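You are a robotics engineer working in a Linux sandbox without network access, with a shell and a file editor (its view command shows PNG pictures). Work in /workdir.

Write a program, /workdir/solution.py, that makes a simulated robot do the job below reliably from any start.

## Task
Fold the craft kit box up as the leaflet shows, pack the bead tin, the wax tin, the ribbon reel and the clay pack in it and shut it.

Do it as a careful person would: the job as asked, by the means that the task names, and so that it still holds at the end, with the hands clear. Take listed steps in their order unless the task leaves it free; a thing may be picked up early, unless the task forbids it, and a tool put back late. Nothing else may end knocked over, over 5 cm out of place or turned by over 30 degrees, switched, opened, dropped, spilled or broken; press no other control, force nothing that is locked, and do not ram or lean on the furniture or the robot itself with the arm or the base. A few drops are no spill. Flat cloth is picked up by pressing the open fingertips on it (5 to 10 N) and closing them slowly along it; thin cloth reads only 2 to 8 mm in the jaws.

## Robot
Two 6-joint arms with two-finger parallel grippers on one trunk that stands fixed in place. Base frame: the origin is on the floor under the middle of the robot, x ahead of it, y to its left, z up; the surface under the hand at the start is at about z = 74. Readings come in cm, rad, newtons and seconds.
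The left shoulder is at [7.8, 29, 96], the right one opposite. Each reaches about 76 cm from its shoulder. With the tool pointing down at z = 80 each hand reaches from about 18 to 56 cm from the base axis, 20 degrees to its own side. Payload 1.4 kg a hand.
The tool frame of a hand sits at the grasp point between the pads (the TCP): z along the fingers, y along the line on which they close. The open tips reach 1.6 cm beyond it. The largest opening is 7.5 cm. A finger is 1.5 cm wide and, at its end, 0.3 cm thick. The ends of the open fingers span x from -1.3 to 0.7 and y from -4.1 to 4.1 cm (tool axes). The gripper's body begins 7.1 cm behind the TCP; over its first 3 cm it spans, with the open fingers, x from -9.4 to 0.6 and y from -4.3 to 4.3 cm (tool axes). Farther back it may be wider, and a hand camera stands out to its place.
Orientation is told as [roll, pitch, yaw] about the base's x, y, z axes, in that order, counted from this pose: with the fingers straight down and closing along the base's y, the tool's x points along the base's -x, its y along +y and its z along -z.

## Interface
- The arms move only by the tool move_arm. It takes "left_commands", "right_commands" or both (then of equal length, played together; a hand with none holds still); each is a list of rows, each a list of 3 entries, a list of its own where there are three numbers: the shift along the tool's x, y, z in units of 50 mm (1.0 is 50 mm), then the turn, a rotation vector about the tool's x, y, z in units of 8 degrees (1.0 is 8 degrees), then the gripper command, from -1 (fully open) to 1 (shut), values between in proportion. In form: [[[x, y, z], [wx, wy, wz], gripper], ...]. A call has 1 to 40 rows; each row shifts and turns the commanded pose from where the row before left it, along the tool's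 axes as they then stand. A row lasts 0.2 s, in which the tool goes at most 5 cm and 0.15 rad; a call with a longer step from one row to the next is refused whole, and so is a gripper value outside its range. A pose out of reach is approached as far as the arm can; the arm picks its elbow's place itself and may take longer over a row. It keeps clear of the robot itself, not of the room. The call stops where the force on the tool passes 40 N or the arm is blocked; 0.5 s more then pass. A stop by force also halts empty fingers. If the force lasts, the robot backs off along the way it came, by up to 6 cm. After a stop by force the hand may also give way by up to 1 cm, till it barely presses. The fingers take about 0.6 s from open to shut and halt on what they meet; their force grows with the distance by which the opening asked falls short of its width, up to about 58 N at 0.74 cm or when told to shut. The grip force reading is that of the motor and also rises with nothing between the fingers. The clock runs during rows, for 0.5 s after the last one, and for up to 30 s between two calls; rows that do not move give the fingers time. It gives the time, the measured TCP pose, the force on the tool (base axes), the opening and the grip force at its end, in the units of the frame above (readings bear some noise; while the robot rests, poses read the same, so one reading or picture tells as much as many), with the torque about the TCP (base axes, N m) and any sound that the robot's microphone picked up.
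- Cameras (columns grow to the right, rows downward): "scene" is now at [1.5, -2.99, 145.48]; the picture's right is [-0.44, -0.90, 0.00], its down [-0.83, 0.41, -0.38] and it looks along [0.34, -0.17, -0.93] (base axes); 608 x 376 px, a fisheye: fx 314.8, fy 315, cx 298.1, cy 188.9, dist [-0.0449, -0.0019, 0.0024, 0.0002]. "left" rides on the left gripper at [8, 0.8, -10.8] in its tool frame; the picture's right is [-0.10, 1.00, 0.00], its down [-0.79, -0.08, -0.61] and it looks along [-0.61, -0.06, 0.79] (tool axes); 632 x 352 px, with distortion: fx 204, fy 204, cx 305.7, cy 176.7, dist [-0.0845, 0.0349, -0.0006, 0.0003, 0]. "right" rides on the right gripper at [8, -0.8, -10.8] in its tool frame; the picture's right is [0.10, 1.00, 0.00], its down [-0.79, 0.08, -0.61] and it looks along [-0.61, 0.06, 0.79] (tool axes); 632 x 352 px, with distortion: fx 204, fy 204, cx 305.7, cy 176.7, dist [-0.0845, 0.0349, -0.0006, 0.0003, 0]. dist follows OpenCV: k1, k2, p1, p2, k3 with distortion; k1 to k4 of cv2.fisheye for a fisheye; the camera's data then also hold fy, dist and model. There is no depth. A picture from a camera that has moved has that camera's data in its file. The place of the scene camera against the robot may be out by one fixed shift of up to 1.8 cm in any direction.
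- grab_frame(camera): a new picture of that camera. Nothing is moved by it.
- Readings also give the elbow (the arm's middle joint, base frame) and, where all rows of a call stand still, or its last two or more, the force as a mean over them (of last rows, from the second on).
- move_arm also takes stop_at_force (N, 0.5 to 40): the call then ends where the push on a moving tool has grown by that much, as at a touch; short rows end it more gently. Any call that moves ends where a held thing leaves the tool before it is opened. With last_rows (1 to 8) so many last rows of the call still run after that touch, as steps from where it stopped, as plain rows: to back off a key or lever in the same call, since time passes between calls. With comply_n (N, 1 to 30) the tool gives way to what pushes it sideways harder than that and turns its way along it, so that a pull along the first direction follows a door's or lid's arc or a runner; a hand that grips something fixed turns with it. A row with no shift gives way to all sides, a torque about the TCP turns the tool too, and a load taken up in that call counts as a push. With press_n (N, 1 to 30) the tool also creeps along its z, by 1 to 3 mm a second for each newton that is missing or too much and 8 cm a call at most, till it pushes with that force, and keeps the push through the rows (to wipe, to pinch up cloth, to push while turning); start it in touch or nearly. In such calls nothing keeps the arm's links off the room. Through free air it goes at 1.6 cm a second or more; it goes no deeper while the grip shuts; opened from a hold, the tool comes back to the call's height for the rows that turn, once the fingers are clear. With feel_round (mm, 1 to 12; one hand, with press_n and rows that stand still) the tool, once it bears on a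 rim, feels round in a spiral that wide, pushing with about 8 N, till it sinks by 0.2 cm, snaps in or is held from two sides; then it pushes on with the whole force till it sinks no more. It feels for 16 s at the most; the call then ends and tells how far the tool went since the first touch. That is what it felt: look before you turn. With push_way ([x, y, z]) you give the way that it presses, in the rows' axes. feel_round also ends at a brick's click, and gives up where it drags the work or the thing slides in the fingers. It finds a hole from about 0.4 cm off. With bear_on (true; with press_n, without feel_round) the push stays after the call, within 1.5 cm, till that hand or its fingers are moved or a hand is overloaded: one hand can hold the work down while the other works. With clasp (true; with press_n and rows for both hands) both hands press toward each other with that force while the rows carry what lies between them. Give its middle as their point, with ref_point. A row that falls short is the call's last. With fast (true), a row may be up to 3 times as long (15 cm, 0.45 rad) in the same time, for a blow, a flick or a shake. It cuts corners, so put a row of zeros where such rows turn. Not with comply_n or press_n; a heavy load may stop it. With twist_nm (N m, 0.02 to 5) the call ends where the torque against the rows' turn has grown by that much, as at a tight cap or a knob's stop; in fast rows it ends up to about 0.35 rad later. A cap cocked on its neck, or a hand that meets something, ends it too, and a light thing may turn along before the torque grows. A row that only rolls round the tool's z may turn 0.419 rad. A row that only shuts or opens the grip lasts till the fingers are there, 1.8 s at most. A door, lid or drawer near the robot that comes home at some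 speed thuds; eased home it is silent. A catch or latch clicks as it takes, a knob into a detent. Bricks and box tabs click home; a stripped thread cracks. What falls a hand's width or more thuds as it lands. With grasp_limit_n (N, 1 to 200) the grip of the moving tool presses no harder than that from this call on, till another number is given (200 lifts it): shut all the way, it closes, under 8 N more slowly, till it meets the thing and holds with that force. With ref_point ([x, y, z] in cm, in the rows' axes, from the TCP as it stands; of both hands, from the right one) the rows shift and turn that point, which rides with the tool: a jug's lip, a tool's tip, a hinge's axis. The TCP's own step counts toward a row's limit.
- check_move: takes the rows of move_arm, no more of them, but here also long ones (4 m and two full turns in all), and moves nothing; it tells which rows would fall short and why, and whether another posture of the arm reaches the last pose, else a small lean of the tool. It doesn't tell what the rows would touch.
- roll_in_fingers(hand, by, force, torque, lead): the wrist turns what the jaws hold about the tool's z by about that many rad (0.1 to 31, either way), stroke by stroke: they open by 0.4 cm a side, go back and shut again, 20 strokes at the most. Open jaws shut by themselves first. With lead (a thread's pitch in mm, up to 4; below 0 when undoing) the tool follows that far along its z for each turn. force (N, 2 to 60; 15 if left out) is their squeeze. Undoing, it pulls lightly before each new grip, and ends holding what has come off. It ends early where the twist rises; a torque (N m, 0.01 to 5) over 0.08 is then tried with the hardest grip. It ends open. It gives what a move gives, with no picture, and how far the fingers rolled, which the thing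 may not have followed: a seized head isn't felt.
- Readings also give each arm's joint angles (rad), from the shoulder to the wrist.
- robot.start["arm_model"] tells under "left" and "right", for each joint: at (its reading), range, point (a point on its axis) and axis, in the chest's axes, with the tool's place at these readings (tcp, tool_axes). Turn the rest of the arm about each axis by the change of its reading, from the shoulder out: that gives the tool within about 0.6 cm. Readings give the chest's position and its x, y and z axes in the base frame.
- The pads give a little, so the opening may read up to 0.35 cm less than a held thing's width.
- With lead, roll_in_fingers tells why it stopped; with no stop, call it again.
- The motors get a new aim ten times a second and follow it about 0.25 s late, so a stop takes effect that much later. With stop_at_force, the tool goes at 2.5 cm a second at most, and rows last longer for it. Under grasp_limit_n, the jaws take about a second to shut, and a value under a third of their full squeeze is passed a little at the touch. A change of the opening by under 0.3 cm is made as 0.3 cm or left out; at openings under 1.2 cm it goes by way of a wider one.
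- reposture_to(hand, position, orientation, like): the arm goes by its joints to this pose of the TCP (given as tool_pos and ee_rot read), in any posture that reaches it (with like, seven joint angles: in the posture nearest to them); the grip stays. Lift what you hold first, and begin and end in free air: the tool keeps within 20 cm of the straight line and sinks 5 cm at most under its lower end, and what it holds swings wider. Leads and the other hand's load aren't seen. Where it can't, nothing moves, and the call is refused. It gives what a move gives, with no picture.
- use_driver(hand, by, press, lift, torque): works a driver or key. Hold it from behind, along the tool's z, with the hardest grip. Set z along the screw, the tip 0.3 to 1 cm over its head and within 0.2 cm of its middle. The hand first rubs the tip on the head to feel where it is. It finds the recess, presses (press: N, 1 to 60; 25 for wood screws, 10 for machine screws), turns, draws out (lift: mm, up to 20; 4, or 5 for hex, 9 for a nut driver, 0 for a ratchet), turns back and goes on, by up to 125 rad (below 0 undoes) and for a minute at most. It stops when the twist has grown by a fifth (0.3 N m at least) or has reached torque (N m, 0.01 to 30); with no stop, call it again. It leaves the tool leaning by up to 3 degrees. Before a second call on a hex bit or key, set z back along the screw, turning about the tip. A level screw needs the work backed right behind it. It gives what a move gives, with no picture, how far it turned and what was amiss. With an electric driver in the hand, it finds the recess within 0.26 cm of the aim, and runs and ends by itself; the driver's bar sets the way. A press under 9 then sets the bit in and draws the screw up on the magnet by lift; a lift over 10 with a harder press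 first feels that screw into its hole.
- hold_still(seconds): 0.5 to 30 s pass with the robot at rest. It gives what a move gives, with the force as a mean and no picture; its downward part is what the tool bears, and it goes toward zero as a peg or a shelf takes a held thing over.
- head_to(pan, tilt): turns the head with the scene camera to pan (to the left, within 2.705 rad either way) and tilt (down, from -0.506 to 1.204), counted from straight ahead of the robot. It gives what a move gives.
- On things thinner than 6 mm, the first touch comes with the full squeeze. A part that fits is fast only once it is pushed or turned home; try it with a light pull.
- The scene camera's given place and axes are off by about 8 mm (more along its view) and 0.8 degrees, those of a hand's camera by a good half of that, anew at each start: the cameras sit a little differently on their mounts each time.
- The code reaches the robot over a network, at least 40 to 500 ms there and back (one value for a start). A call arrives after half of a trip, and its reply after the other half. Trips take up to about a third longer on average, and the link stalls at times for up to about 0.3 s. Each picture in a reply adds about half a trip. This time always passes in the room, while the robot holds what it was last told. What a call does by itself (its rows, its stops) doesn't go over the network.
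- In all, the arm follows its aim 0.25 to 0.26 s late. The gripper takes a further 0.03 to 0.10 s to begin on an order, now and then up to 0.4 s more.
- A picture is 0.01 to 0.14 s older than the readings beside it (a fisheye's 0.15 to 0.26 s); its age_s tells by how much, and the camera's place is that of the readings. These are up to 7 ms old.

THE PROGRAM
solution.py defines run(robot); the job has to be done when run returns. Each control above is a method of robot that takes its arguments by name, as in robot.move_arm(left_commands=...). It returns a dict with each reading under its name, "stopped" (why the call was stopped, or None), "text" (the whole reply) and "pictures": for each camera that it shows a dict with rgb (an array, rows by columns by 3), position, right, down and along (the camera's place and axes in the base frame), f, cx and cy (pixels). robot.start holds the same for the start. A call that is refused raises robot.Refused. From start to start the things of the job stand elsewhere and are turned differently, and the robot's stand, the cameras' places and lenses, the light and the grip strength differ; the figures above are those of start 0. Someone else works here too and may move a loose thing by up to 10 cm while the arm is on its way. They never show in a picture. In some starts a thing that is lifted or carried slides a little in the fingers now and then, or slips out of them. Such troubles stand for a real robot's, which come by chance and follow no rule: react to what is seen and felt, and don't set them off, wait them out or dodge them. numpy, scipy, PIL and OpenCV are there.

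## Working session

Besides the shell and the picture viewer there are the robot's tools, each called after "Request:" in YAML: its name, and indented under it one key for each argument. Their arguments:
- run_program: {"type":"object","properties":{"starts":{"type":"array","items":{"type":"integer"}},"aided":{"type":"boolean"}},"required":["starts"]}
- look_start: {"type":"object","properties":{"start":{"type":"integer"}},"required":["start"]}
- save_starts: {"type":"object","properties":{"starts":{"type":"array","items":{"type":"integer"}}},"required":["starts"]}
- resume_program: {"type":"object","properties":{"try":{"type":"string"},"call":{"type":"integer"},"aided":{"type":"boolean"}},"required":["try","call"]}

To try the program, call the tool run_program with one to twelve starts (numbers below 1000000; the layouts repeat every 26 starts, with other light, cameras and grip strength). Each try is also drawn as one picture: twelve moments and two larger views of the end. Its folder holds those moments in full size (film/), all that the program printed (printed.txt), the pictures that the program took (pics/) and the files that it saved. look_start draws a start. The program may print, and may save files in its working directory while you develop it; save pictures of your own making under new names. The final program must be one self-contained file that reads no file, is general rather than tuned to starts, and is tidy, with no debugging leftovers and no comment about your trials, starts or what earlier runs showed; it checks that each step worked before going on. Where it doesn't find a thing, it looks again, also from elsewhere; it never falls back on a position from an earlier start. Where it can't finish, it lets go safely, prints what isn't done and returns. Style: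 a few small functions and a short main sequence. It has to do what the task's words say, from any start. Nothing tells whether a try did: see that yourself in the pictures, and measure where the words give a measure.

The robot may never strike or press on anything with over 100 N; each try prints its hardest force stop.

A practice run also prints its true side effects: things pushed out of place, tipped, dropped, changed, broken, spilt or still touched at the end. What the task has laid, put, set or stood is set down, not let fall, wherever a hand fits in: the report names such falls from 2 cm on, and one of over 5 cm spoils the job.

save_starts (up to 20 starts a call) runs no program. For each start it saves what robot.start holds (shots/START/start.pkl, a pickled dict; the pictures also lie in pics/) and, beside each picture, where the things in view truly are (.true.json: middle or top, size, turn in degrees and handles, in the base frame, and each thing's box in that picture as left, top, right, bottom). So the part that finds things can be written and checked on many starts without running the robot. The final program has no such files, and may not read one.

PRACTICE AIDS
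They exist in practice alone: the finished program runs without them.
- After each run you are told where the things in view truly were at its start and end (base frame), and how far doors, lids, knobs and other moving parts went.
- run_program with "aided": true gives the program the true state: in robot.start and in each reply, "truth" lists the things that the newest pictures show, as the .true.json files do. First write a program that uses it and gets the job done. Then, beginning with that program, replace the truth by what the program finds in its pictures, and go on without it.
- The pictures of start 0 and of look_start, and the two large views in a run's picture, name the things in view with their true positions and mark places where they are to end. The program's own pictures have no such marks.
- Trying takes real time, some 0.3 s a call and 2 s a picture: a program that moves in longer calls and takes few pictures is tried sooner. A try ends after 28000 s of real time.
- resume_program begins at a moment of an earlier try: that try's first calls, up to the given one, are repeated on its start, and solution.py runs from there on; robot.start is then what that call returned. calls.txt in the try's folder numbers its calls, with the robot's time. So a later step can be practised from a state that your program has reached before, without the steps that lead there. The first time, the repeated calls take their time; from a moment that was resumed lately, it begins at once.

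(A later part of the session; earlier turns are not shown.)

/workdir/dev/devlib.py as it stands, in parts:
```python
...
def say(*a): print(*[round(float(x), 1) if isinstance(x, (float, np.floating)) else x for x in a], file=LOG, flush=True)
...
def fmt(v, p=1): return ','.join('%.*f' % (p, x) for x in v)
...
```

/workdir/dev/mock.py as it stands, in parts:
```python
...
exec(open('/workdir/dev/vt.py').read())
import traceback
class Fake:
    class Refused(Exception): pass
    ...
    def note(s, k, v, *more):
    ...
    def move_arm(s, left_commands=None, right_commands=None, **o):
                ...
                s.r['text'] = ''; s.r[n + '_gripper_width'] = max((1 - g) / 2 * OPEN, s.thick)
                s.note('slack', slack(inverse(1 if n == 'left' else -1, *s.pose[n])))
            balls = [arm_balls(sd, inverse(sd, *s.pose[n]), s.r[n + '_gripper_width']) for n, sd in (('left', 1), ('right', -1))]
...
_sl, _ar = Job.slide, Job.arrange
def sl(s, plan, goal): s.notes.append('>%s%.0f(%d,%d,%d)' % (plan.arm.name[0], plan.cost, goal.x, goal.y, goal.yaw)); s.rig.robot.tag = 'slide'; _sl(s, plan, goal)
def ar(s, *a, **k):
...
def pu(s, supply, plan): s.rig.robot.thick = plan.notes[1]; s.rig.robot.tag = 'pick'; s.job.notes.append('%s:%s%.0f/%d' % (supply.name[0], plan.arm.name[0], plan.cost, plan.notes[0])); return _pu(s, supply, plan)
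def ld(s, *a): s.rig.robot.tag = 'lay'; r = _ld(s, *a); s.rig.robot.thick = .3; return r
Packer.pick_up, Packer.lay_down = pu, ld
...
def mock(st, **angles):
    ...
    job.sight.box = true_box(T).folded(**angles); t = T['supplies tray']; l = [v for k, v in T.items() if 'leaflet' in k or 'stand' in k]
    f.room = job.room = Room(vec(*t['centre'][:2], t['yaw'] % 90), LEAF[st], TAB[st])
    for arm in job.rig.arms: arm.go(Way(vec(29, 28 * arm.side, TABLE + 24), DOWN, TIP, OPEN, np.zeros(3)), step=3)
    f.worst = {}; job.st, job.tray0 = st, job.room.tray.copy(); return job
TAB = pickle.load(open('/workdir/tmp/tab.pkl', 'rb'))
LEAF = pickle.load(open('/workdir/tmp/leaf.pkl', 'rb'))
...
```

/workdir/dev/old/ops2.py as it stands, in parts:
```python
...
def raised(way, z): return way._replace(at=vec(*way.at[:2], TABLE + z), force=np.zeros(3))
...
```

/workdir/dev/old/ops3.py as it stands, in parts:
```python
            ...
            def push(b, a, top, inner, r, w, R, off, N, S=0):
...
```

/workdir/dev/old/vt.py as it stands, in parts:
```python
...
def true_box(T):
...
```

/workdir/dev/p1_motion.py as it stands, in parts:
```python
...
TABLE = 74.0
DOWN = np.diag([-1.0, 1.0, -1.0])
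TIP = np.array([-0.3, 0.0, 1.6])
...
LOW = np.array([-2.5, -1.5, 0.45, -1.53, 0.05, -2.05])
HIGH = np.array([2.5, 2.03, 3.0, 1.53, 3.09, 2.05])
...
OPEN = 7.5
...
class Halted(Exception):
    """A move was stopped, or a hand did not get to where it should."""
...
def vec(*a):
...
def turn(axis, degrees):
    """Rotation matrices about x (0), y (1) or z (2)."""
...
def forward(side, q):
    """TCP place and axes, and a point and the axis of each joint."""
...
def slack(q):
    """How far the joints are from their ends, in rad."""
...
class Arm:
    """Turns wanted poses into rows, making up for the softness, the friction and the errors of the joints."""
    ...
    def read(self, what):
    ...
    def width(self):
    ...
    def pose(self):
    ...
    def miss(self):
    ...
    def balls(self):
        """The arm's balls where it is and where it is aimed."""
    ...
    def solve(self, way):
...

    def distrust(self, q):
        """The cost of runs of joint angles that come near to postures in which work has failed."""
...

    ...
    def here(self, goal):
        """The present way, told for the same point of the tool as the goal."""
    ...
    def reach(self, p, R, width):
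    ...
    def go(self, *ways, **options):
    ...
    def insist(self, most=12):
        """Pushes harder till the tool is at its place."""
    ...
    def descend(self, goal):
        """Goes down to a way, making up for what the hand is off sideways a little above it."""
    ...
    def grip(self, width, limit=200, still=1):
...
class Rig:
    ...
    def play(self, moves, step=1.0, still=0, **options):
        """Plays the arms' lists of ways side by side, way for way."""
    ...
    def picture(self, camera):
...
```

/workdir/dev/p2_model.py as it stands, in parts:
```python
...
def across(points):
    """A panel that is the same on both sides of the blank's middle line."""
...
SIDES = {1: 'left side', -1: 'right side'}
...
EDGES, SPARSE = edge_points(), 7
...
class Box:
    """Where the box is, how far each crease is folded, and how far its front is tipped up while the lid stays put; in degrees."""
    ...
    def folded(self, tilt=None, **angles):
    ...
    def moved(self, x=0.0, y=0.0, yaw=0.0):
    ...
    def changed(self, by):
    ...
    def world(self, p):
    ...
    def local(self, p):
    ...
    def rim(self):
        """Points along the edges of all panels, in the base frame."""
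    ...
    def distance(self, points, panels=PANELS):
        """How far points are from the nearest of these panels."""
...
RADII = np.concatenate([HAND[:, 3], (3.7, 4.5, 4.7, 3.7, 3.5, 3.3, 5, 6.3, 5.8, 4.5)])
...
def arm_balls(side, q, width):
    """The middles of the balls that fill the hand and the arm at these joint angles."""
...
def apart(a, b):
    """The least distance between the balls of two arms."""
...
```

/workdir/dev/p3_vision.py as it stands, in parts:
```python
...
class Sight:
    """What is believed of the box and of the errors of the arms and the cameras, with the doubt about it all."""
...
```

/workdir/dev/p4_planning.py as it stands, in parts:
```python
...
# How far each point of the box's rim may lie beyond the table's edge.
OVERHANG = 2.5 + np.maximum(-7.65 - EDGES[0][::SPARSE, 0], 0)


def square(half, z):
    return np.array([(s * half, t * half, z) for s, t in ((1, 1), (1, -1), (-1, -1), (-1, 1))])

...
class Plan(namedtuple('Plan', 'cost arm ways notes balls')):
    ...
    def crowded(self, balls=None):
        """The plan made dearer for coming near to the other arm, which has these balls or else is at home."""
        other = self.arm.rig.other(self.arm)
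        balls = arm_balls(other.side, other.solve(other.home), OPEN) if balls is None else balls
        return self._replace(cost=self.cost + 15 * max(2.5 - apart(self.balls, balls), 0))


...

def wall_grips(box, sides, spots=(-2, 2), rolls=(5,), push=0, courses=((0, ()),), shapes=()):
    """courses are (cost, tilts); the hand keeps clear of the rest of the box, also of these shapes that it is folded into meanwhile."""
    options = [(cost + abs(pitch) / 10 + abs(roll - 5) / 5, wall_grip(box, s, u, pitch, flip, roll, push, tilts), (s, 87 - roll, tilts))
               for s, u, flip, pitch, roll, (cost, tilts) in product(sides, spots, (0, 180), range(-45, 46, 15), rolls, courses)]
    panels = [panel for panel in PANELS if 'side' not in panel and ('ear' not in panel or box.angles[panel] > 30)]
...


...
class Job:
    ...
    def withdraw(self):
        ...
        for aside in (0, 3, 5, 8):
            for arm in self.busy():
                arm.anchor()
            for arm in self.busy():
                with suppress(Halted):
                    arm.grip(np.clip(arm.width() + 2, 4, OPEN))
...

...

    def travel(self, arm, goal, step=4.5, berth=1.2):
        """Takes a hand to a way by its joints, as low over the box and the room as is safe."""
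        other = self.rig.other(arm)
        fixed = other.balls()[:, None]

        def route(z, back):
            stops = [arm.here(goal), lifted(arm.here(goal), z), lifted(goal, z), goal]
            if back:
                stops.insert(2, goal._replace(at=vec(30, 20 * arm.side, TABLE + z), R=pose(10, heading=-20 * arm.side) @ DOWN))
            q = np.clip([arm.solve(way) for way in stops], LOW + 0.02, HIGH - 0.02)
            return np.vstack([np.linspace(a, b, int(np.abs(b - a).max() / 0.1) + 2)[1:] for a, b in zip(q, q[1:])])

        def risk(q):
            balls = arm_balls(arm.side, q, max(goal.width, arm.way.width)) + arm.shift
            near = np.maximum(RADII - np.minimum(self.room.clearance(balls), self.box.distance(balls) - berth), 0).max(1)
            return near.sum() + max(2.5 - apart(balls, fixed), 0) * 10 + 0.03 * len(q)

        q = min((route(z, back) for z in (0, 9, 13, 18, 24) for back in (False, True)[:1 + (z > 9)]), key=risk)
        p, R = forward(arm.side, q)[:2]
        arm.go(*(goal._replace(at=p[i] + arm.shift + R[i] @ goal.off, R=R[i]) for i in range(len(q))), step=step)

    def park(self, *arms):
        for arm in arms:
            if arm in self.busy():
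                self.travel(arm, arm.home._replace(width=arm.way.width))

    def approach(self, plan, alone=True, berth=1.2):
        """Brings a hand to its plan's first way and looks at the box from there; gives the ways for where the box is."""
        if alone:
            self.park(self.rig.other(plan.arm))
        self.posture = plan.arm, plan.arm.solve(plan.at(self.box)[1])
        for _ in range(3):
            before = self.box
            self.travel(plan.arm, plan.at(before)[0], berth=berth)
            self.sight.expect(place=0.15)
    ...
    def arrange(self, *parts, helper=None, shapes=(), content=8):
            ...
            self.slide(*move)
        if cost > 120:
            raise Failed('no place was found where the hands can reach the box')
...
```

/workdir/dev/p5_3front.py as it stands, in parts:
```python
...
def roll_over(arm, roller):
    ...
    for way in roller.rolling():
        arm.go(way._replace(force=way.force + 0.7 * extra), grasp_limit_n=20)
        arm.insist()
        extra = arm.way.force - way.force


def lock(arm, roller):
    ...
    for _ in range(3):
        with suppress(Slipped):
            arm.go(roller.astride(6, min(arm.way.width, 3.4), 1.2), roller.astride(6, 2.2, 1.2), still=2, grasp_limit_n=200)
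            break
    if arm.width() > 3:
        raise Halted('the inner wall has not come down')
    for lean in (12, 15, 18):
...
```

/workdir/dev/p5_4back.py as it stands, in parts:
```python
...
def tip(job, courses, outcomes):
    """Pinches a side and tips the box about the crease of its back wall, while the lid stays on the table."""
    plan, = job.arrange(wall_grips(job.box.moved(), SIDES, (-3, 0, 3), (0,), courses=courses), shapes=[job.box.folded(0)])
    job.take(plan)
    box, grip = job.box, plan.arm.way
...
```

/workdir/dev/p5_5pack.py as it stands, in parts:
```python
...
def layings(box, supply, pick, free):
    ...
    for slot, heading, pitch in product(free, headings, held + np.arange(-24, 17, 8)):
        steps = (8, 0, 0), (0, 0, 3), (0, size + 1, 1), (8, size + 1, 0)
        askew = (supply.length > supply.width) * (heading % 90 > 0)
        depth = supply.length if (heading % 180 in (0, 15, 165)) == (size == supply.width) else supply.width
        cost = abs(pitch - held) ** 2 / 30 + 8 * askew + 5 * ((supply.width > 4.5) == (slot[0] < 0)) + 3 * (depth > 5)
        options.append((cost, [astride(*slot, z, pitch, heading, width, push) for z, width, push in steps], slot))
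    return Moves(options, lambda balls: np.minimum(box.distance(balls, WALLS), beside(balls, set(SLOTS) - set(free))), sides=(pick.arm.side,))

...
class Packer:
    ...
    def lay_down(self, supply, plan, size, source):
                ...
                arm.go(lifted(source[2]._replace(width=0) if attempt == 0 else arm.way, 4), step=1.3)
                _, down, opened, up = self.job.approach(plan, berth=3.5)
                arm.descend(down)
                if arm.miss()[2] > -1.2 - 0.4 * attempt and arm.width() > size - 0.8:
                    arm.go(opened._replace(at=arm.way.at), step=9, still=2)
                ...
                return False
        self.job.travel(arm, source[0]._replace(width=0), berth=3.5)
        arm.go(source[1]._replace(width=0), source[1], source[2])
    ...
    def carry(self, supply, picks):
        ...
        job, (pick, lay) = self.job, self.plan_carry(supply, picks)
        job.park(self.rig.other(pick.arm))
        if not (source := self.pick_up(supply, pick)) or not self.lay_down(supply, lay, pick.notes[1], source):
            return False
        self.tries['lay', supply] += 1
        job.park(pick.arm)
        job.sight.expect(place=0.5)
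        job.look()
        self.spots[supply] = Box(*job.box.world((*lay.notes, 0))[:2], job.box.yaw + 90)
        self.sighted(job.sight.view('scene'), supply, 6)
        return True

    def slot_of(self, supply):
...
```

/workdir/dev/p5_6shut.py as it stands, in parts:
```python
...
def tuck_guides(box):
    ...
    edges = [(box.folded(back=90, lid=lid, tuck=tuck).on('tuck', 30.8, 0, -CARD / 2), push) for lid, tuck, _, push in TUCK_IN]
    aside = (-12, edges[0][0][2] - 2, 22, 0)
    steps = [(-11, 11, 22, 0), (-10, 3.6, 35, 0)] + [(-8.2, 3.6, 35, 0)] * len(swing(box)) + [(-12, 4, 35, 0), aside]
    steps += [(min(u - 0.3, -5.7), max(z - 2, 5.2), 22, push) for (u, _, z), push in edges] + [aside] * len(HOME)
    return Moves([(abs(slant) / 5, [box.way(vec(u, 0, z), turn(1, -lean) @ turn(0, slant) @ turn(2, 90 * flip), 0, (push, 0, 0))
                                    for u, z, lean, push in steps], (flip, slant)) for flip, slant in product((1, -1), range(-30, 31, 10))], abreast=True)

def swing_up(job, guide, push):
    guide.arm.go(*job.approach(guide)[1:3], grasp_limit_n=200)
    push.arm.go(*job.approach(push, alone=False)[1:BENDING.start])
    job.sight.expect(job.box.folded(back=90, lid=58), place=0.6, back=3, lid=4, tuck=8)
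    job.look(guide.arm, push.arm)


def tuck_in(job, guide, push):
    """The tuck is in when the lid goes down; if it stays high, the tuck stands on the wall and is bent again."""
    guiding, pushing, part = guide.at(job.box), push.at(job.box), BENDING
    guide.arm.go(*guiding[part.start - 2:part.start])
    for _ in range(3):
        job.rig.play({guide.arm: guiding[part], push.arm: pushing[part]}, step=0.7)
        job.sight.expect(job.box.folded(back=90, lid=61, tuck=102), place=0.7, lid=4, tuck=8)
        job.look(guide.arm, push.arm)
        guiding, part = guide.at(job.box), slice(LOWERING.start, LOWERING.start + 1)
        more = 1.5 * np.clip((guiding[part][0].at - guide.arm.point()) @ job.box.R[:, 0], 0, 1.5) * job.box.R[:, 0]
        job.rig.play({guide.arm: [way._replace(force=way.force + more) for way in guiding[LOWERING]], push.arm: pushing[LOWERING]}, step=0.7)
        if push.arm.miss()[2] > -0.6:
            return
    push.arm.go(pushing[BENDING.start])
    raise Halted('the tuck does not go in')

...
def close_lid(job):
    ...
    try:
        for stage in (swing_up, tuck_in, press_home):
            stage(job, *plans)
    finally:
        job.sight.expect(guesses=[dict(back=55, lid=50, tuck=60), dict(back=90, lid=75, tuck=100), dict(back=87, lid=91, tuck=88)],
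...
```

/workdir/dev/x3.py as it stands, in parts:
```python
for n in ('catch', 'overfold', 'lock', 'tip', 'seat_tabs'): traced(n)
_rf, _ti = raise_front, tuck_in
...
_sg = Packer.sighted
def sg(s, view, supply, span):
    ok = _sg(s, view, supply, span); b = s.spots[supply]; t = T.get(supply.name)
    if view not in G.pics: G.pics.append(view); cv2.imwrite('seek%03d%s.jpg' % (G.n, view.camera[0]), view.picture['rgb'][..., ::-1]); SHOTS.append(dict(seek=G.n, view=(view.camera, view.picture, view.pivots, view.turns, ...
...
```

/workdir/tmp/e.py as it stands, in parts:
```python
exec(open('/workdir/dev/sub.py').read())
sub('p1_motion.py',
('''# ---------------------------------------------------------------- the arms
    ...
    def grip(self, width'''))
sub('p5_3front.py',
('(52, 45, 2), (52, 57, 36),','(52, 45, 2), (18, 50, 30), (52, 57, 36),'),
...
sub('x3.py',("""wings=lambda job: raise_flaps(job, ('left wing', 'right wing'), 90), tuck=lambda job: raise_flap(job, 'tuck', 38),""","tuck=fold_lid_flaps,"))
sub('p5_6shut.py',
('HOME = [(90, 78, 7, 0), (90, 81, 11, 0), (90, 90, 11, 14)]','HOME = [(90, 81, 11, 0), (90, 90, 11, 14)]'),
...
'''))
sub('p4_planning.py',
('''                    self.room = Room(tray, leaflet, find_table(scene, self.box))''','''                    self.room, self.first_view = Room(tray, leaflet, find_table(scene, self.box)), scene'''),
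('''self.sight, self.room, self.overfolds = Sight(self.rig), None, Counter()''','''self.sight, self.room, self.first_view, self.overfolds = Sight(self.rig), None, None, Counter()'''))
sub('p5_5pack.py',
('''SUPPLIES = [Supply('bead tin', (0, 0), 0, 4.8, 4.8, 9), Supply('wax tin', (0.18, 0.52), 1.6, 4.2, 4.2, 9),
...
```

```bash
cd /workdir; cat > tmp/d1.py <<'E'
import sys; sys.argv=sys.argv[:1]
exec(open('/workdir/dev/mock.py').read())
c=pickle.load(open('runs/063_start23/cp_front.pkl','rb'))
job=mock(23); job.room.__dict__.update(c['room']); job.sight.box=Box(*c['box'])
print(job.room.tray, job.room.leaflet, job.room.wall, 'true', LAY[23]['supplies tray']['centre'], LEAF[23])
courses = [(2 * (88 - top), (10, 20, 30, 45, 60, top - 8, top, 60, top - 48)) for top in (88, 80, 72)]
part=wall_grips(job.box.moved(), SIDES, (-3, 0, 3), (0,), courses=courses)
for p in [(50,8,20),(31,24,-50),(32,24,-51),(32.5,24,-50)]:
    b=job.box.moved(*p); cost,pl=share_out(job.rig,job.room,b,[part]); print(p,cost,pl[0].arm.name,pl[0].notes,20*job.room.strain(b.rim()))
shapes=[job.box.folded(0)]
for p in [(50,8,20),(32,24,-51)]:
    job.sight.box=job.box.moved(*p)
    grid,costs=places(job.room,job.box,shapes); print(len(grid))
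    hopes=costs+np.min([part.estimate(a,grid) for a in job.rig.arms],0)
    out=[]
    for i in np.argsort(hopes)[:250]:
        out.append((costs[i]+share_out(job.rig,job.room,job.box.moved(*grid[i]),[part])[0],costs[i],hopes[i],*grid[i]))
    for o in sorted(out)[:8]: print(np.round(o), round(job.first_slide(handles(job.box.moved()),job.box.moved(*o[3:]))[0]))
E
time python3 tmp/d1.py; python3 dev/mont.py tmp/m.jpg 2 1 runs/063_start23/look071s.jpg runs/063_start23/look073s.jpg
```

```text
[ 39.  -16.7  15.8] [52.9 51.8 -7.2] -39 true [37.9, -15.75, 75.3] [ 50.9  48.6 -10. ]
(50, 8, 20) 1312.3158126224462 left (1, 87, (10, 20, 30, 45, 60, 64, 72, 60, 24)) 4.706835304066033
(31, 24, -50) 83.98488963162173 left (1, 87, (10, 20, 30, 45, 60, 64, 72, 60, 24)) 0.0
(32, 24, -51) 134.18502759552473 right (-1, 87, (10, 20, 30, 45, 60, 64, 72, 60, 24)) 5.486803253585748
(32.5, 24, -50) 118.44888226170647 right (-1, 87, (10, 20, 30, 45, 60, 64, 72, 60, 24)) 10.1486150439478
197
[106.  22.  59.  31.  24. -50.] 2
[133.  11.  72.  43.  12. -40.] 0
[150.  11.  36.  31.   6.  20.] 7
[150.  11.  36.  31.   3.  20.] 7
[158.  11.  36.  34.   6.  20.] 0
[160.  11.  48.  31.   9.  10.] 0
[164.  11.  36.  31.   6.  10.] 0
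[166.  17.  78.  46.   9. -40.] 1
106
[151.  46.  83.  37.   6.  29.] 10
[152.  28.  34.  31.   6.  29.] 8
[163.  13.  52.  31.  12.   9.] 5
[164.  24.  46.  31.   9.  19.] 8
[171.  32.  38.  34.   6.  29.] 10
[172.  33.  57.  31.   6.  19.] 10
[180.  27.  65.  28.  12.   9.] 1
[180.  11.  63.  31.  15.  -1.] 1
real	0m12.483s
user	0m12.007s
sys	0m0.418s
```

View /workdir/tmp/m.jpg

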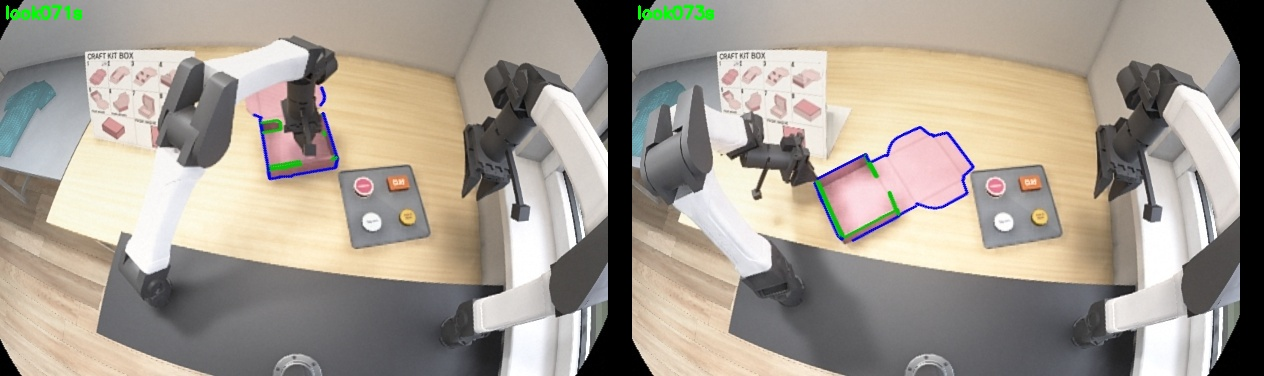

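```bash
cd /workdir; cat > tmp/d2.py <<'E'
import sys; sys.argv=sys.argv[:1]
exec(open('/workdir/dev/mock.py').read())
c=pickle.load(open('runs/063_start23/cp_front.pkl','rb'))
job=mock(23); job.room.__dict__.update(c['room']); job.sight.box=Box(*c['box'])
courses = [(2 * (88 - top), (10, 20, 30, 45, 60, top - 8, top, 60, top - 48)) for top in (88, 80, 72)]
part=wall_grips(job.box.moved(), SIDES, (-3, 0, 3), (0,), courses=courses)
def why(b):
  for arm in job.rig.arms:
    p=part.plans(arm,[b],job.room,30)[0]; i=[k for k,w in enumerate(part.ways) if w is p.ways][0]
    q,aim,cs=part.reach(arm,np.array([(b.x,b.y,b.yaw)])); q=q[0,i]
    m=np.minimum(q-LOW,HIGH-q); pen=(RADII-job.room.clearance(p.balls[0])); k=np.unravel_index(pen.argmax(),pen.shape)
    pitch=np.degrees(np.arcsin(p.ways[0].R[0,2]))
    print((b.x,b.y,b.yaw),arm.name[0],'tot%.0f crowded%.0f own%.0f reach%.0f'%(p.cost,p.crowded().cost,part.costs[i],cs[0,i]),'s',p.notes[0],'top',max(p.notes[2]),'pitch%.0f'%pitch,'J',m.min(0).argmin()+1,'%.2f'%m.min(),'pen%.1f'%pen.max(),k[0],k[1],p.balls[0][k].round())
for p in [(31,24,-50),(32,24,-51),(34,21,-45),(37,18,-40),(43,12,-40),(46,15,-40),(34,6,20),(40,6,20),(37,6,40),(34,3,50)]: why(job.box.moved(*p))
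E
python3 tmp/d2.py; grep -A4 "== front" runs/059_start23/log.txt runs/059_start12/log.txt -h | cut -c1-150
```

```text
(31, 24, -50) l tot84 crowded84 own38 reach70 s 1 top 72 pitch45 J 4 0.04 pen0.7 2 23 [40. 30. 78.]
(31, 24, -50) r tot119 crowded151 own69 reach90 s -1 top 72 pitch0 J 6 0.09 pen1.5 2 14 [21. 23. 90.]
(32, 24, -51) l tot1105 crowded1105 own38 reach1083 s 1 top 72 pitch45 J 4 -0.01 pen1.1 2 26 [42. 30. 82.]
(32, 24, -51) r tot103 crowded134 own69 reach91 s -1 top 72 pitch0 J 6 0.09 pen0.6 2 14 [22. 23. 90.]
(34, 21, -45) l tot1178 crowded1178 own38 reach1076 s -1 top 72 pitch45 J 4 0.01 pen5.1 0 14 [17. 26. 85.]
(34, 21, -45) r tot68 crowded111 own34 reach44 s -1 top 72 pitch15 J 4 0.16 pen1.2 2 14 [21. 21. 87.]
(37, 18, -40) l tot1268 crowded1268 own69 reach1255 s 1 top 72 pitch45 J 6 -0.71 pen0.7 2 17 [39. 30. 77.]
(37, 18, -40) r tot106 crowded144 own36 reach80 s -1 top 72 pitch30 J 4 0.05 pen1.3 0 14 [21. 20. 89.]
(43, 12, -40) l tot1389 crowded1389 own38 reach1389 s -1 top 72 pitch45 J 4 -1.20 pen-0.6 0 14 [23. 17. 85.]
(43, 12, -40) r tot118 crowded121 own107 reach118 s -1 top 72 pitch45 J 6 0.15 pen-2.2 10 22 [44. -1. 80.]
(46, 15, -40) l tot1376 crowded1376 own91 reach1376 s -1 top 72 pitch45 J 6 -1.00 pen-0.4 2 31 [24. 21. 92.]
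(46, 15, -40) r tot1232 crowded1259 own38 reach1232 s -1 top 72 pitch45 J 3 -0.54 pen-2.8 2 37 [ 17. -11.  99.]
(34, 6, 20) l tot147 crowded147 own38 reach45 s 1 top 72 pitch45 J 4 0.16 pen5.1 0 14 [17.  9. 85.]
(34, 6, 20) r tot1394 crowded1394 own107 reach1361 s -1 top 72 pitch45 J 6 -0.83 pen1.7 2 2 [30. -7. 77.]
(40, 6, 20) l tot1181 crowded1181 own38 reach1179 s 1 top 72 pitch45 J 4 -0.35 pen0.1 0 14 [23.  9. 85.]
(40, 6, 20) r tot1447 crowded1447 own69 reach1414 s -1 top 72 pitch45 J 4 -1.20 pen1.7 2 2 [30. -9. 77.]
(37, 6, 40) l tot98 crowded98 own38 reach38 s 1 top 72 pitch45 J 4 0.39 pen3.0 0 14 [20.  3. 85.]
(37, 6, 40) r tot1472 crowded1472 own69 reach1439 s -1 top 72 pitch45 J 4 -1.30 pen1.7 2 0 [30. -8. 77.]
(34, 3, 50) l tot79 crowded79 own38 reach71 s -1 top 72 pitch45 J 4 0.07 pen0.4 2 14 [ 32. -13.  80.]
(34, 3, 50) r tot1409 crowded1409 own69 reach1376 s -1 top 72 pitch45 J 4 -1.05 pen1.7 2 0 [ 30. -12.  77.]
== front c354 t804 real 934
   look 73 l True -1.3,-0.2,0.3,0.0 {'I': '98/92', 'RS': '82/89'}
   look 74 ls True -1.0,-0.2,0.2,0.0 {'I': '102/92'}
   slide l21 52,10,18 31,24,-52 32,24,-52
   look 75 l True -1.4,-0.0,0.3,0.0 {'I': '99/92'}
--
== front c368 t745 real 887
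   look 78 l True -0.9,-0.2,0.3,0.0 {'T': '76/87', 'I': '103/91'}
   look 79 ls True -0.8,-0.1,0.1,0.0 {'T': '76/87', 'I': '103/91'}
   slide l0 47,3,7 43,6,-43 43,6,-43
   plans r38:(-1,87,(10,20,30,45,60,64,72,60,24
```

```bash
cd /workdir; mkdir -p dev/bak063; cp dev/p[1-6]_*.py dev/x3.py dev/devlib.py dev/bak063/; cat > tmp/c4.py <<'E'
import sys,re
exec(open('/workdir/dev/vt.py').read())
for d in sorted(glob.glob('runs/06[03]_start*')):
    log=open(d+'/log.txt').read()
    if ' swung' not in log: continue
    S=shots(d[5:]); out=[]
    for s in S:
        if 'pre' in s and s['pre'][0][3]['back']==90 and s['pre'][0][3]['lid']==58:
            t=true_box(s['T']).angles; e=s['box'][3]; out.append('est B%.0f L%.0f tk%.0f true B%.0f L%.0f tk%.0f err %.1f'%(e['back'],e['lid'],e['tuck'],t['back'],t['lid'],t['tuck'],e['back']+e['lid']-t['back']-t['lid']))
    print(d[5:],*out,sep=' | ')
E
python3 tmp/c4.py; grep -n "def expect" -A14 dev/p3_vision.py
```

```text
060_start15 | est B90 L57 tk37 true B90 L57 tk35 err -0.2
060_start16 | est B90 L60 tk53 true B90 L60 tk56 err -0.5
060_start21 | est B93 L57 tk57 true B90 L60 tk55 err -1.0
060_start22 | est B91 L59 tk56 true B90 L60 tk56 err -0.2
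060_start9 | est B90 L59 tk55 true B90 L58 tk54 err -0.2
063_start0 | est B92 L60 tk65 true B90 L62 tk63 err -0.5
063_start1 | est B91 L58 tk58 true B90 L58 tk57 err 0.2
063_start11 | est B90 L60 tk57 true B90 L60 tk55 err -0.7
063_start14 | est B91 L56 tk60 true B90 L57 tk59 err -0.3
063_start17 | est B94 L58 tk65 true B90 L63 tk61 err -1.6
063_start18 | est B90 L56 tk47 true B90 L56 tk46 err 0.0
063_start20 | est B92 L63 tk61 true B90 L65 tk59 err -0.5 | est B88 L65 tk62 true B85 L70 tk59 err -0.9
063_start24 | est B91 L58 tk61 true B90 L59 tk60 err -0.6
063_start25 | est B89 L55 tk56 true B90 L54 tk55 err 0.2
063_start4 | est B90 L57 tk58 true B90 L56 tk58 err -0.3
219:    def expect(self, box=None, guesses=({},), place=0.0, **doubts):
220-        """Sets what the next look starts from: guesses at the angles, and more doubt about the place (cm) and the named angles."""
221-        doubts = {'x': place, 'y': place, 'yaw': 4 * place, **doubts}
222-        self.box, self.guesses = box or self.box, guesses
223-        self.doubt = self.doubt + np.diag(np.square([doubts.get(name, 0) for name in UNKNOWNS] + [0] * 27))
224-
225-    def follow(self, box, views):
226-        """Fits a guess to one view after the other: the support for it, the views that agree, and the belief that results."""
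227-        support, seen, errors, doubt = 0, 0, self.errors, self.doubt
228-        for view in views:
229-            drift = np.zeros(len(doubt))
230-            drift[CAMERAS[view.camera]] = (view.camera != 'scene') * vec(0.03, 0.03, 0.03, 0.2, 0.2, 0.2, 0.12, 0.12, 0.12)
231-            found = fit(box, errors, doubt + np.diag(drift ** 2), view)
232-            support += found.support
233-            if found.share > 0.55:
```

```bash
cd /workdir; cat > tmp/e1.py <<'E'
exec(open('/workdir/dev/sub.py').read())
sub('p5_6shut.py',
("""    steps += [(min(u - 0.3, -5.7), max(z - 2, 5.2), 22, push) for (u, _, z), push in edges] + [aside] * len(HOME)
""", """    steps += [(min(u - 0.3, -5.7), max(z - 3, 5.2 if u > -6.3 else 6.5), 22, push) for (u, _, z), push in edges] + [aside] * len(HOME)
"""),
("aside = (-12, edges[0][0][2] - 2, 22, 0)", "aside = (-12, edges[0][0][2] - 3, 22, 0)"),
("""def swing_up(job, guide, push):
    guide.arm.go(*job.approach(guide)[1:3], grasp_limit_n=200)
    push.arm.go(*job.approach(push, alone=False)[1:BENDING.start])
    job.sight.expect(job.box.folded(back=90, lid=58), place=0.6, back=3, lid=4, tuck=8)
    job.look(guide.arm, push.arm)


def tuck_in(job, guide, push):
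    \"\"\"The tuck is in when the lid goes down; if it stays high, the tuck stands on the wall and is bent again.\"\"\"
    guiding, pushing, part = guide.at(job.box), push.at(job.box), BENDING
    guide.arm.go(*guiding[part.start - 2:part.start])
    for _ in range(3):
        job.rig.play({guide.arm: guiding[part], push.arm: pushing[part]}, step=0.7)
        job.sight.expect(job.box.folded(back=90, lid=61, tuck=102), place=0.7, lid=4, tuck=8)
        job.look(guide.arm, push.arm)
""", """def raised(way, rise):
    return way._replace(at=way.at + rise * Z)


def swing_up(job, guide, push):
    \"\"\"Swings the lid up till it is seen to stand as it should; gives how much higher than planned that takes the hand.\"\"\"
    guide.arm.go(*job.approach(guide)[1:3], grasp_limit_n=200)
    *ways, last = job.approach(push, alone=False)[1:BENDING.start]
    push.arm.go(*ways)
    rise = sag = 0
    for _ in range(4):
        rise += 0.18 * np.clip(sag, -6, 6)
        push.arm.go(raised(last, rise))
        job.sight.expect(job.box.folded(back=90, lid=58), place=0.6, back=3, lid=4, tuck=8)
        job.look(guide.arm, push.arm)
        if abs(sag := job.box.angles['back'] + job.box.angles['lid'] - 146) < 3.5:
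            break
    return rise


def tuck_in(job, guide, push, rise):
    \"\"\"The tuck is in when the lid goes down; if it stays high, the tuck stands on the wall and is bent again.\"\"\"
    guiding, pushing, part, start = guide.at(job.box), push.at(job.box), BENDING, job.box
    pushing[:LOWERING.start + 2] = [raised(way, rise) for way in pushing[:LOWERING.start + 2]]
    guide.arm.go(*guiding[part.start - 2:part.start])
    for _ in range(3):
        job.rig.play({guide.arm: guiding[part], push.arm: pushing[part]}, step=0.7)
        job.sight.expect(job.box.folded(back=90, lid=61, tuck=102), place=0.7, lid=4, tuck=8)
        job.look(guide.arm, push.arm)
        if np.linalg.norm(job.box.origin - start.origin) > 2.5:
            break
"""),
("""        if push.arm.miss()[2] > -0.6:
            return
    push.arm.go(pushing[BENDING.start])
""", """        if push.arm.miss()[2] > 1.8:
            raise Halted('the hand has slid off the lid')
        if push.arm.miss()[2] > -0.6:
            return
    job.rig.play({guide.arm: [guiding[BENDING.start - 1]], push.arm: [raised(pushing[BENDING.start], 1.5)]})
"""),
("""        for stage in (swing_up, tuck_in, press_home):
            stage(job, *plans)
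""", """        tuck_in(job, *plans, swing_up(job, *plans))
        press_home(job, *plans)
"""))
sub('p5_3front.py',
("""        arm.go(way._replace(force=way.force + 0.7 * extra), grasp_limit_n=20)
        arm.insist()
        extra = arm.way.force - way.force
""", """        with suppress(Slipped):
            arm.go(way._replace(force=way.force + 0.7 * extra), grasp_limit_n=20)
            arm.insist()
            extra = arm.way.force - way.force
"""))
sub('p4_planning.py',
("""            for arm in self.busy():
                with suppress(Halted):
                    arm.grip(np.clip(arm.width() + 2, 4, OPEN))
""", """            for arm in sorted(self.busy(), key=Arm.width, reverse=True):
                with suppress(Halted):
                    arm.grip(OPEN if arm.width() > 0.7 else 4)
"""),
("""        \"\"\"The plan made dearer for coming near to the other arm, which has these balls or else is at home.\"\"\"
        other = self.arm.rig.other(self.arm)
        balls = arm_balls(other.side, other.solve(other.home), OPEN) if balls is None else balls
        return self._replace(cost=self.cost + 15 * max(2.5 - apart(self.balls, balls), 0))
""", """        \"\"\"The plan made dearer for coming near to the other arm, which has these balls or else waits.\"\"\"
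        cost = self.waiting()[0] if balls is None else 15 * max(2.5 - apart(self.balls, balls), 0)
        return self._replace(cost=self.cost + cost)

    def waiting(self):
        \"\"\"What it costs for the other hand to wait at home or high above it, and the better of these.\"\"\"
        other = self.arm.rig.other(self.arm)
        return min(((cost + 15 * max(2.5 - apart(self.balls, arm_balls(other.side, other.solve(way), OPEN)), 0), way)
                    for cost, way in ((0, other.home), (5, lifted(other.home, 38)))), key=lambda option: option[0])
"""),
("""        if cost > 120:""", """        if cost > 180:"""),
("""def wall_grips(box, sides, spots=(-2, 2), rolls=(5,), push=0, courses=((0, ()),), shapes=()):""",
 """def wall_grips(box, sides, spots=(-2, 2), rolls=(5,), push=0, courses=((0, ()),), shapes=(), pitches=range(-45, 46, 15)):"""),
("product(sides, spots, (0, 180), range(-45, 46, 15), rolls, courses)", "product(sides, spots, (0, 180), pitches, rolls, courses)"),
("""    def travel(self, arm, goal, step=4.5, berth=1.2):
        \"\"\"Takes a hand to a way by its joints, as low over the box and the room as is safe.\"\"\"
        other = self.rig.other(arm)
        fixed = other.balls()[:, None]

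        def route(z, back):
            stops = [arm.here(goal), lifted(arm.here(goal), z), lifted(goal, z), goal]
            if back:
                stops.insert(2, goal._replace(at=vec(30, 20 * arm.side, TABLE + z), R=pose(10, heading=-20 * arm.side) @ DOWN))
            q = np.clip([arm.solve(way) for way in stops], LOW + 0.02, HIGH - 0.02)
            return np.vstack([np.linspace(a, b, int(np.abs(b - a).max() / 0.1) + 2)[1:] for a, b in zip(q, q[1:])])

        def risk(q):
            balls = arm_balls(arm.side, q, max(goal.width, arm.way.width)) + arm.shift
            near = np.maximum(RADII - np.minimum(self.room.clearance(balls), self.box.distance(balls) - berth), 0).max(1)
            return near.sum() + max(2.5 - apart(balls, fixed), 0) * 10 + 0.03 * len(q)

        q = min((route(z, back) for z in (0, 9, 13, 18, 24) for back in (False, True)[:1 + (z > 9)]), key=risk)
        p, R = forward(arm.side, q)[:2]
        arm.go(*(goal._replace(at=p[i] + arm.shift + R[i] @ goal.off, R=R[i]) for i in range(len(q))), step=step)

    def park(self, *arms):
        for arm in arms:
            if arm in self.busy():
                self.travel(arm, arm.home._replace(width=arm.way.width))

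    def approach(self, plan, alone=True, berth=1.2):
        \"\"\"Brings a hand to its plan's first way and looks at the box from there; gives the ways for where the box is.\"\"\"
        if alone:
            self.park(self.rig.other(plan.arm))
""", """    def travel(self, arm, goal, laden=False):
        \"\"\"Takes a hand to a way by its joints, as low over the box and the room as is safe.

        A load is kept near the table up to the box, and lifted only over its wall.\"\"\"
        start, fixed = arm.here(goal), self.rig.other(arm).balls()[:, None]
        back = goal._replace(at=vec(30, 20 * arm.side, TABLE), R=pose(10, heading=-20 * arm.side) @ DOWN)
        routes = [[lifted(way, z) for way in (start, *[back] * detour, goal)] for z in (0, 9, 13, 18, 24) for detour in range(1 + (z > 9))]
        for spot, z in product(GATES * laden, (7.2, 9.5)):
            gate = goal._replace(at=self.box.world(spot))
            *_, last = low = [way._replace(at=vec(*way.at[:2], gate.at[2])) for way in arm.ways(arm.path([start, gate], 0.25), goal)]
            routes.append([*low, lifted(last, z), lifted(goal, z)])

        def risk(q):
            balls = arm_balls(arm.side, q, max(goal.width, arm.way.width)) + arm.shift
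            near = np.maximum(RADII - np.minimum(self.room.clearance(balls), self.box.distance(balls) - 1.2 - laden), 0).max(1)
            if laden:
                load = np.array([way.at for way in arm.ways(q, goal)])[:, None] + LOAD
                near += 3 * np.maximum(1.3 - np.minimum(self.room.clearance(load) + 1, self.box.distance(load)), 0).max(1)
                near += 0.1 * (load[:, 0, 2] > TABLE + 5)
            return near.sum() + max(2.5 - apart(balls, fixed), 0) * 10 + 0.03 * len(q)

        arm.go(*arm.ways(min((arm.path([start, *route, goal]) for route in routes), key=risk), goal), step=4.5)

    def park(self, *arms):
        for arm in sorted(arms, key=lambda arm: -np.linalg.norm((arm.way.at - arm.home.at)[:2])):
            if arm in self.busy():
                self.travel(arm, arm.home._replace(width=arm.way.width))

    def make_way(self, plan):
        other, way = self.rig.other(plan.arm), plan.waiting()[1]
        if np.linalg.norm(other.way.at - way.at) > 2:
            self.travel(other, way._replace(width=other.way.width))

    def approach(self, plan, alone=True, laden=False):
        \"\"\"Brings a hand to its plan's first way and looks at the box from there; gives the ways for where the box is.\"\"\"
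        if alone:
            self.make_way(plan)
"""),
("self.travel(plan.arm, plan.at(before)[0], berth=berth)", "self.travel(plan.arm, plan.at(before)[0], laden)"),
("""OVERHANG = 2.5 + np.maximum(-7.65 - EDGES[0][::SPARSE, 0], 0)
""", """OVERHANG = 2.5 + np.maximum(-7.65 - EDGES[0][::SPARSE, 0], 0)
# The lower rim of a supply in the jaws, from their ends, and places round the box where it can be lifted over the wall.
LOAD = turn(2, np.arange(0, 360, 45)) @ vec(2.9, 0, -0.5)
GATES = [(u, v, 4.3) for u, v in across([(-14, 4), (-12.5, 13.5), (-2, 15)])]
"""))
sub('p1_motion.py',
("""    def distrust(self, q):""", """    def path(self, ways, step=0.1):
        \"\"\"Joint angles that lead from the first of these ways through the others.\"\"\"
        q = np.clip([self.solve(way) for way in ways], LOW + 0.02, HIGH - 0.02)
        return np.vstack([np.linspace(a, b, int(np.abs(b - a).max() / step) + 2)[1:] for a, b in zip(q, q[1:])])

    def ways(self, q, like):
        return [like._replace(at=p + self.shift + R @ like.off, R=R) for p, R in zip(*forward(self.side, q)[:2])]

    def distrust(self, q):"""))
sub('p5_4back.py',
("""    plan, = job.arrange(wall_grips(job.box.moved(), SIDES, (-3, 0, 3), (0,), courses=courses), shapes=[job.box.folded(0)])
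""", """    grips = wall_grips(job.box.moved(), SIDES, (-3, 0, 3), (0,), courses=courses, pitches=np.arange(-45, 61, 7.5))
    plan, = job.arrange(grips, shapes=[job.box.folded(0)])
"""))
sub('p5_5pack.py',
("""    \"\"\"From above the box down to a free slot, and up again; the hand is pitched much as it was when it took the supply.\"\"\"""",
 """    \"\"\"From the box's middle down to a free slot, and up again; the hand is pitched much as it was when it took the supply.\"\"\""""),
("""        steps = (8, 0, 0), (0, 0, 3), (0, size + 1, 1), (8, size + 1, 0)
""", """        steps = (0.4, 4.2, 0, 0), (1, 3.6, 0, 0), (1, 0, 0, 3), (1, 0, size + 1, 1), (1, 8, size + 1, 0)
"""),
("""        cost = abs(pitch - held) ** 2 / 30 + 8 * askew + 5 * ((supply.width > 4.5) == (slot[0] < 0)) + 3 * (depth > 5)
        options.append((cost, [astride(*slot, z, pitch, heading, width, push) for z, width, push in steps], slot))
""", """        front = slot[0] < 0
        cost = abs(pitch - held) ** 2 / 30 + 8 * askew + 5 * ((supply.width > 4.5) == front) + (3 + 12 * front) * (depth > 5)
        options.append((cost, [astride(*share * vec(*slot), z, pitch, heading, width, push) for share, z, width, push in steps], slot))
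"""),
("""                _, down, opened, up = self.job.approach(plan, berth=3.5)
                arm.descend(down)
""", """                _, over, down, opened, up = self.job.approach(plan, laden=True)
                arm.go(over, step=1.3)
                arm.descend(down)
"""),
("self.job.travel(arm, source[0]._replace(width=0), berth=3.5)", "self.job.travel(arm, source[0]._replace(width=0), laden=True)"),
("        job.park(self.rig.other(pick.arm))\n        if not (source", "        job.make_way(lay)\n        if not (source"),
("""        job.park(pick.arm)
        job.sight.expect(place=0.5)
        job.look()
        self.spots[supply] = Box(*job.box.world((*lay.notes, 0))[:2], job.box.yaw + 90)
        self.sighted(job.sight.view('scene'), supply, 6)
        return True
""", """        close = job.sight.view(pick.arm.name)
        job.park(*self.rig.arms)
        job.sight.expect(place=0.5)
        job.look()
        self.spots[supply] = Box(*job.box.world((*lay.notes, 0))[:2], job.box.yaw + 90)
        if not self.sighted(job.sight.view('scene'), supply, 6):
            self.sighted(close, supply, 6)
        return True
"""))
E
python3 tmp/e1.py; cat dev/mall.sh tmp/msum.py
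```

```text
#!/bin/bash
cd /workdir; python3 dev/mock.py "$1" $(seq 0 12) > tmp/m1.txt 2>&1 & python3 dev/mock.py "$1" $(seq 13 25) > tmp/m2.txt 2>&1; wait; cat tmp/m1.txt tmp/m2.txt
import re,sys
for l in open('/workdir/tmp/m1.txt').read().splitlines()+open('/workdir/tmp/m2.txt').read().splitlines():
    p=l.split('|')
    if len(p)<3: print(l[:200]); continue
    print(l.split()[0], 'slides',l.count('>'), [ (i,x) for i,s in enumerate(p[:-1]) for x in re.findall(r'[lr](\d+)',s) if int(x)>=40], re.findall('FAILED[^|]*',l), re.findall(r'c\d+ t\d+',p[-1]), re.findall(r'room\([^,]*, \S+',p[-1]))
```

```bash
cd /workdir; cat > tmp/e2.py <<'E'
exec(open('/workdir/dev/sub.py').read())
sub('p4_planning.py',
("""            gate = goal._replace(at=self.box.world(spot))
            *_, last = low = [way._replace(at=vec(*way.at[:2], gate.at[2])) for way in arm.ways(arm.path([start, gate], 0.25), goal)]
            routes.append([*low, lifted(last, z), lifted(goal, z)])
""", """            gate = goal._replace(at=self.box.world(spot))
            if slack(arm.solve(gate)) > 0.1:
                low = [way._replace(at=vec(*way.at[:2], gate.at[2])) for way in arm.ways(arm.path([start, gate], 0.25), goal)]
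                routes.append([*low, lifted(gate, z), lifted(goal, z)])
"""),
("""        other, way = self.rig.other(plan.arm), plan.waiting()[1]
        if np.linalg.norm(other.way.at - way.at) > 2:
            self.travel(other, way._replace(width=other.way.width))
""", """        \"\"\"Takes the other hand to where it waits, unless it is there or higher.\"\"\"
        other, way = self.rig.other(plan.arm), plan.waiting()[1]
        if np.linalg.norm(other.way.at - lifted(way, other.way.at[2] - TABLE).at) > 2:
            self.travel(other, way._replace(width=other.way.width))
"""))
sub('p5_5pack.py', ("job.make_way(lay)", "job.make_way(pick)"))
sub('mock.py',
("s.rig.robot.tag = 'slide'; _sl(s, plan, goal)", "s.rig.robot.tag = 'slide'; _sl(s, plan, goal); s.sight.box = s.box.changed(dict(zip(('x', 'y', 'yaw'), NOISE * s.rng.normal(0, (.7, .7, 1.5)))))"),
("import traceback\n", "import traceback, os\nSEED = int(os.environ.get('SEED', 0)); NOISE = SEED > 0\n"),
("""    f.room = job.room = Room(vec(*t['centre'][:2], t['yaw'] % 90), LEAF[st], TAB[st])
""", """    job.rng = np.random.default_rng(SEED * 100 + st)
    f.room = job.room = Room(vec(*t['centre'][:2], t['yaw'] % 90) + NOISE * job.rng.normal(0, (.8, .8, 1)), LEAF[st] + NOISE * job.rng.normal(0, (1.5, 1.5, 2)), TAB[st])
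"""),
("def ld(s, *a): s.rig.robot.tag = 'lay'; r = _ld(s, *a); s.rig.robot.thick = .3; return r",
 """def ld(s, *a): s.rig.robot.tag = 'lay'; s.rig.robot.zs = []; r = _ld(s, *a); z = np.array(s.rig.robot.zs); s.job.notes.append('hi%d/%d^%.0f' % ((z > 79.5).sum(), len(z), z.max() - 74)); s.rig.robot.thick = .3; return r"""),
("                s.note('slack',", "                if g == 1 and s.tag == 'lay': s.zs.append((s.pose[n][0] + s.pose[n][1] @ TIP)[2])\n                s.note('slack',"))
sub('x3.py',
("""def sg(s, view, supply, span):
""", """_sv = Sight.view
def sv(s, camera):
    v = _sv(s, camera)
    if camera != 'scene' and sys._getframe(1).f_code.co_name == 'carry': G.close = v
    return v
Sight.view = sv
def sg(s, view, supply, span):
    if span == 6 and view.camera == 'scene':
        keep = s.spots[supply]; ok = _sg(s, G.close, supply, span); b = s.spots[supply]; s.spots[supply] = keep
        say('   close', ok, fmt(s.job.box.local(b.origin)[:2]), '%d' % ((b.yaw - s.job.box.yaw) % 180)); cv2.imwrite('close%03d%s.jpg' % (G.n, G.close.camera[0]), G.close.picture['rgb'][..., ::-1])
"""), ("for n in ('catch',", "import sys\nfor n in ('catch',"))
E
python3 tmp/e2.py; time SEED=1 dev/mall.sh "$(cat tmp/whole.txt)" >/dev/null; python3 tmp/msum.py; grep -oh "hi[0-9/^]*" tmp/m1.txt tmp/m2.txt | tr '\n' ' '
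```

```text
0 slides 13 [] [] ['c292 t911'] []
1 slides 15 [] [] ['c299 t905'] []
2 slides 13 [] [] ['c291 t883'] []
3 slides 11 [] [] ['c280 t863'] []
4 slides 9 [(2, '40'), (3, '41')] [] ['c268 t820'] []
5 slides 11 [] [] ['c280 t844'] []
6 slides 14 [] [] ['c295 t911'] []
7 slides 12 [] [] ['c291 t894'] []
8 slides 7 [] [] ['c262 t784'] []
9 slides 10 [] [] ['c273 t824'] []
10 slides 11 [] [] ['c278 t836'] []
11 slides 9 [] [] ['c268 t822'] []
12 slides 14 [(2, '45')] [] ['c289 t868'] []
13 slides 13 [(3, '57')] [] ['c287 t887'] []
14 slides 14 [] [] ['c294 t903'] ["room(-2.5, 'work',"]
15 slides 15 [] [] ['c296 t888'] []
16 slides 11 [] [] ['c280 t844'] []
17 slides 14 [] [] ['c289 t891'] []
18 slides 14 [(1, '61'), (3, '64'), (4, '41')] [] ['c289 t863'] ["room(-2.16, 'work',"]
19 slides 16 [] [] ['c300 t911'] []
20 slides 13 [(6, '56')] [] ['c288 t900'] ["room(-3.76, 'work',"]
21 slides 11 [] [] ['c278 t853'] []
22 slides 9 [] [] ['c268 t806'] []
23 slides 15 [(1, '73'), (3, '78')] [] ['c304 t927'] ["room(-2.73, 'work',"]
24 slides 9 [] [] ['c268 t843'] []
25 slides 12 [(3, '44')] [] ['c281 t866'] []
hi23/34^10 hi20/31^15 hi11/45^8 hi9/35^8 hi15/27^11 hi12/24^11 hi5/34^9 hi10/30^9 hi7/47^9 hi12/37^9 hi8/31^9 hi6/22^9 hi7/48^9 hi24/35^11 hi7/32^9 hi7/36^9 hi22/32^10 hi7/33^8 hi26/36^10 hi19/31^15 hi13/23^14 hi30/41^14 hi18/29^14 hi27/37^20 hi21/33^17 hi20/32^11 hi26/37^15 hi12/22^9 hi7/29^9 hi10/39^9 hi5/31^9 hi5/26^9 hi7/31^9 hi8/27^9 hi6/25^9 hi5/41^9 hi7/26^9 hi8/28^9 hi5/31^9 hi5/32^9 hi17/27^14 hi13/45^8 hi12/34^9 hi14/26^14 hi27/37^21 hi24/35^17 hi24/35^17 hi29/40^14 hi24/34^15 hi32/44^11 hi13/41^9 hi16/27^10 hi28/38^15 hi29/41^14 hi12/47^9 hi21/33^17 hi12/23^11 hi13/25^11 hi7/24^9 hi20/31^13 hi7/38^9 hi8/34^9 hi6/34^8 hi14/25^9 hi26/38^20 hi18/29^11 hi15/26^14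 hi18/29^10 hi11/46^9 hi6/26^9 hi11/27^9 hi7/49^8 hi9/25^9 hi9/28^9 hi13/24^11 hi8/28^9 hi15/27^11 hi8/34^9 hi6/33^9 hi5/24^9 hi15/27^11 hi11/32^9 hi8/28^9 hi17/45^9 hi6/29^9 hi8/37^9 hi8/39^9 hi16/38^9 hi34/45^11 hi28/39^19 hi19/29^10 hi17/28^10 hi14/52^9 hi15/26^15 hi5/31^9 hi11/23^11 hi28/39^20 hi26/38^21 hi25/35^21 hi34/46^25 hi30/41^20 hi33/45^25 hi27/37^21 hi32/44^25 
real	9m33.239s
user	17m32.318s
sys	0m34.040s
```

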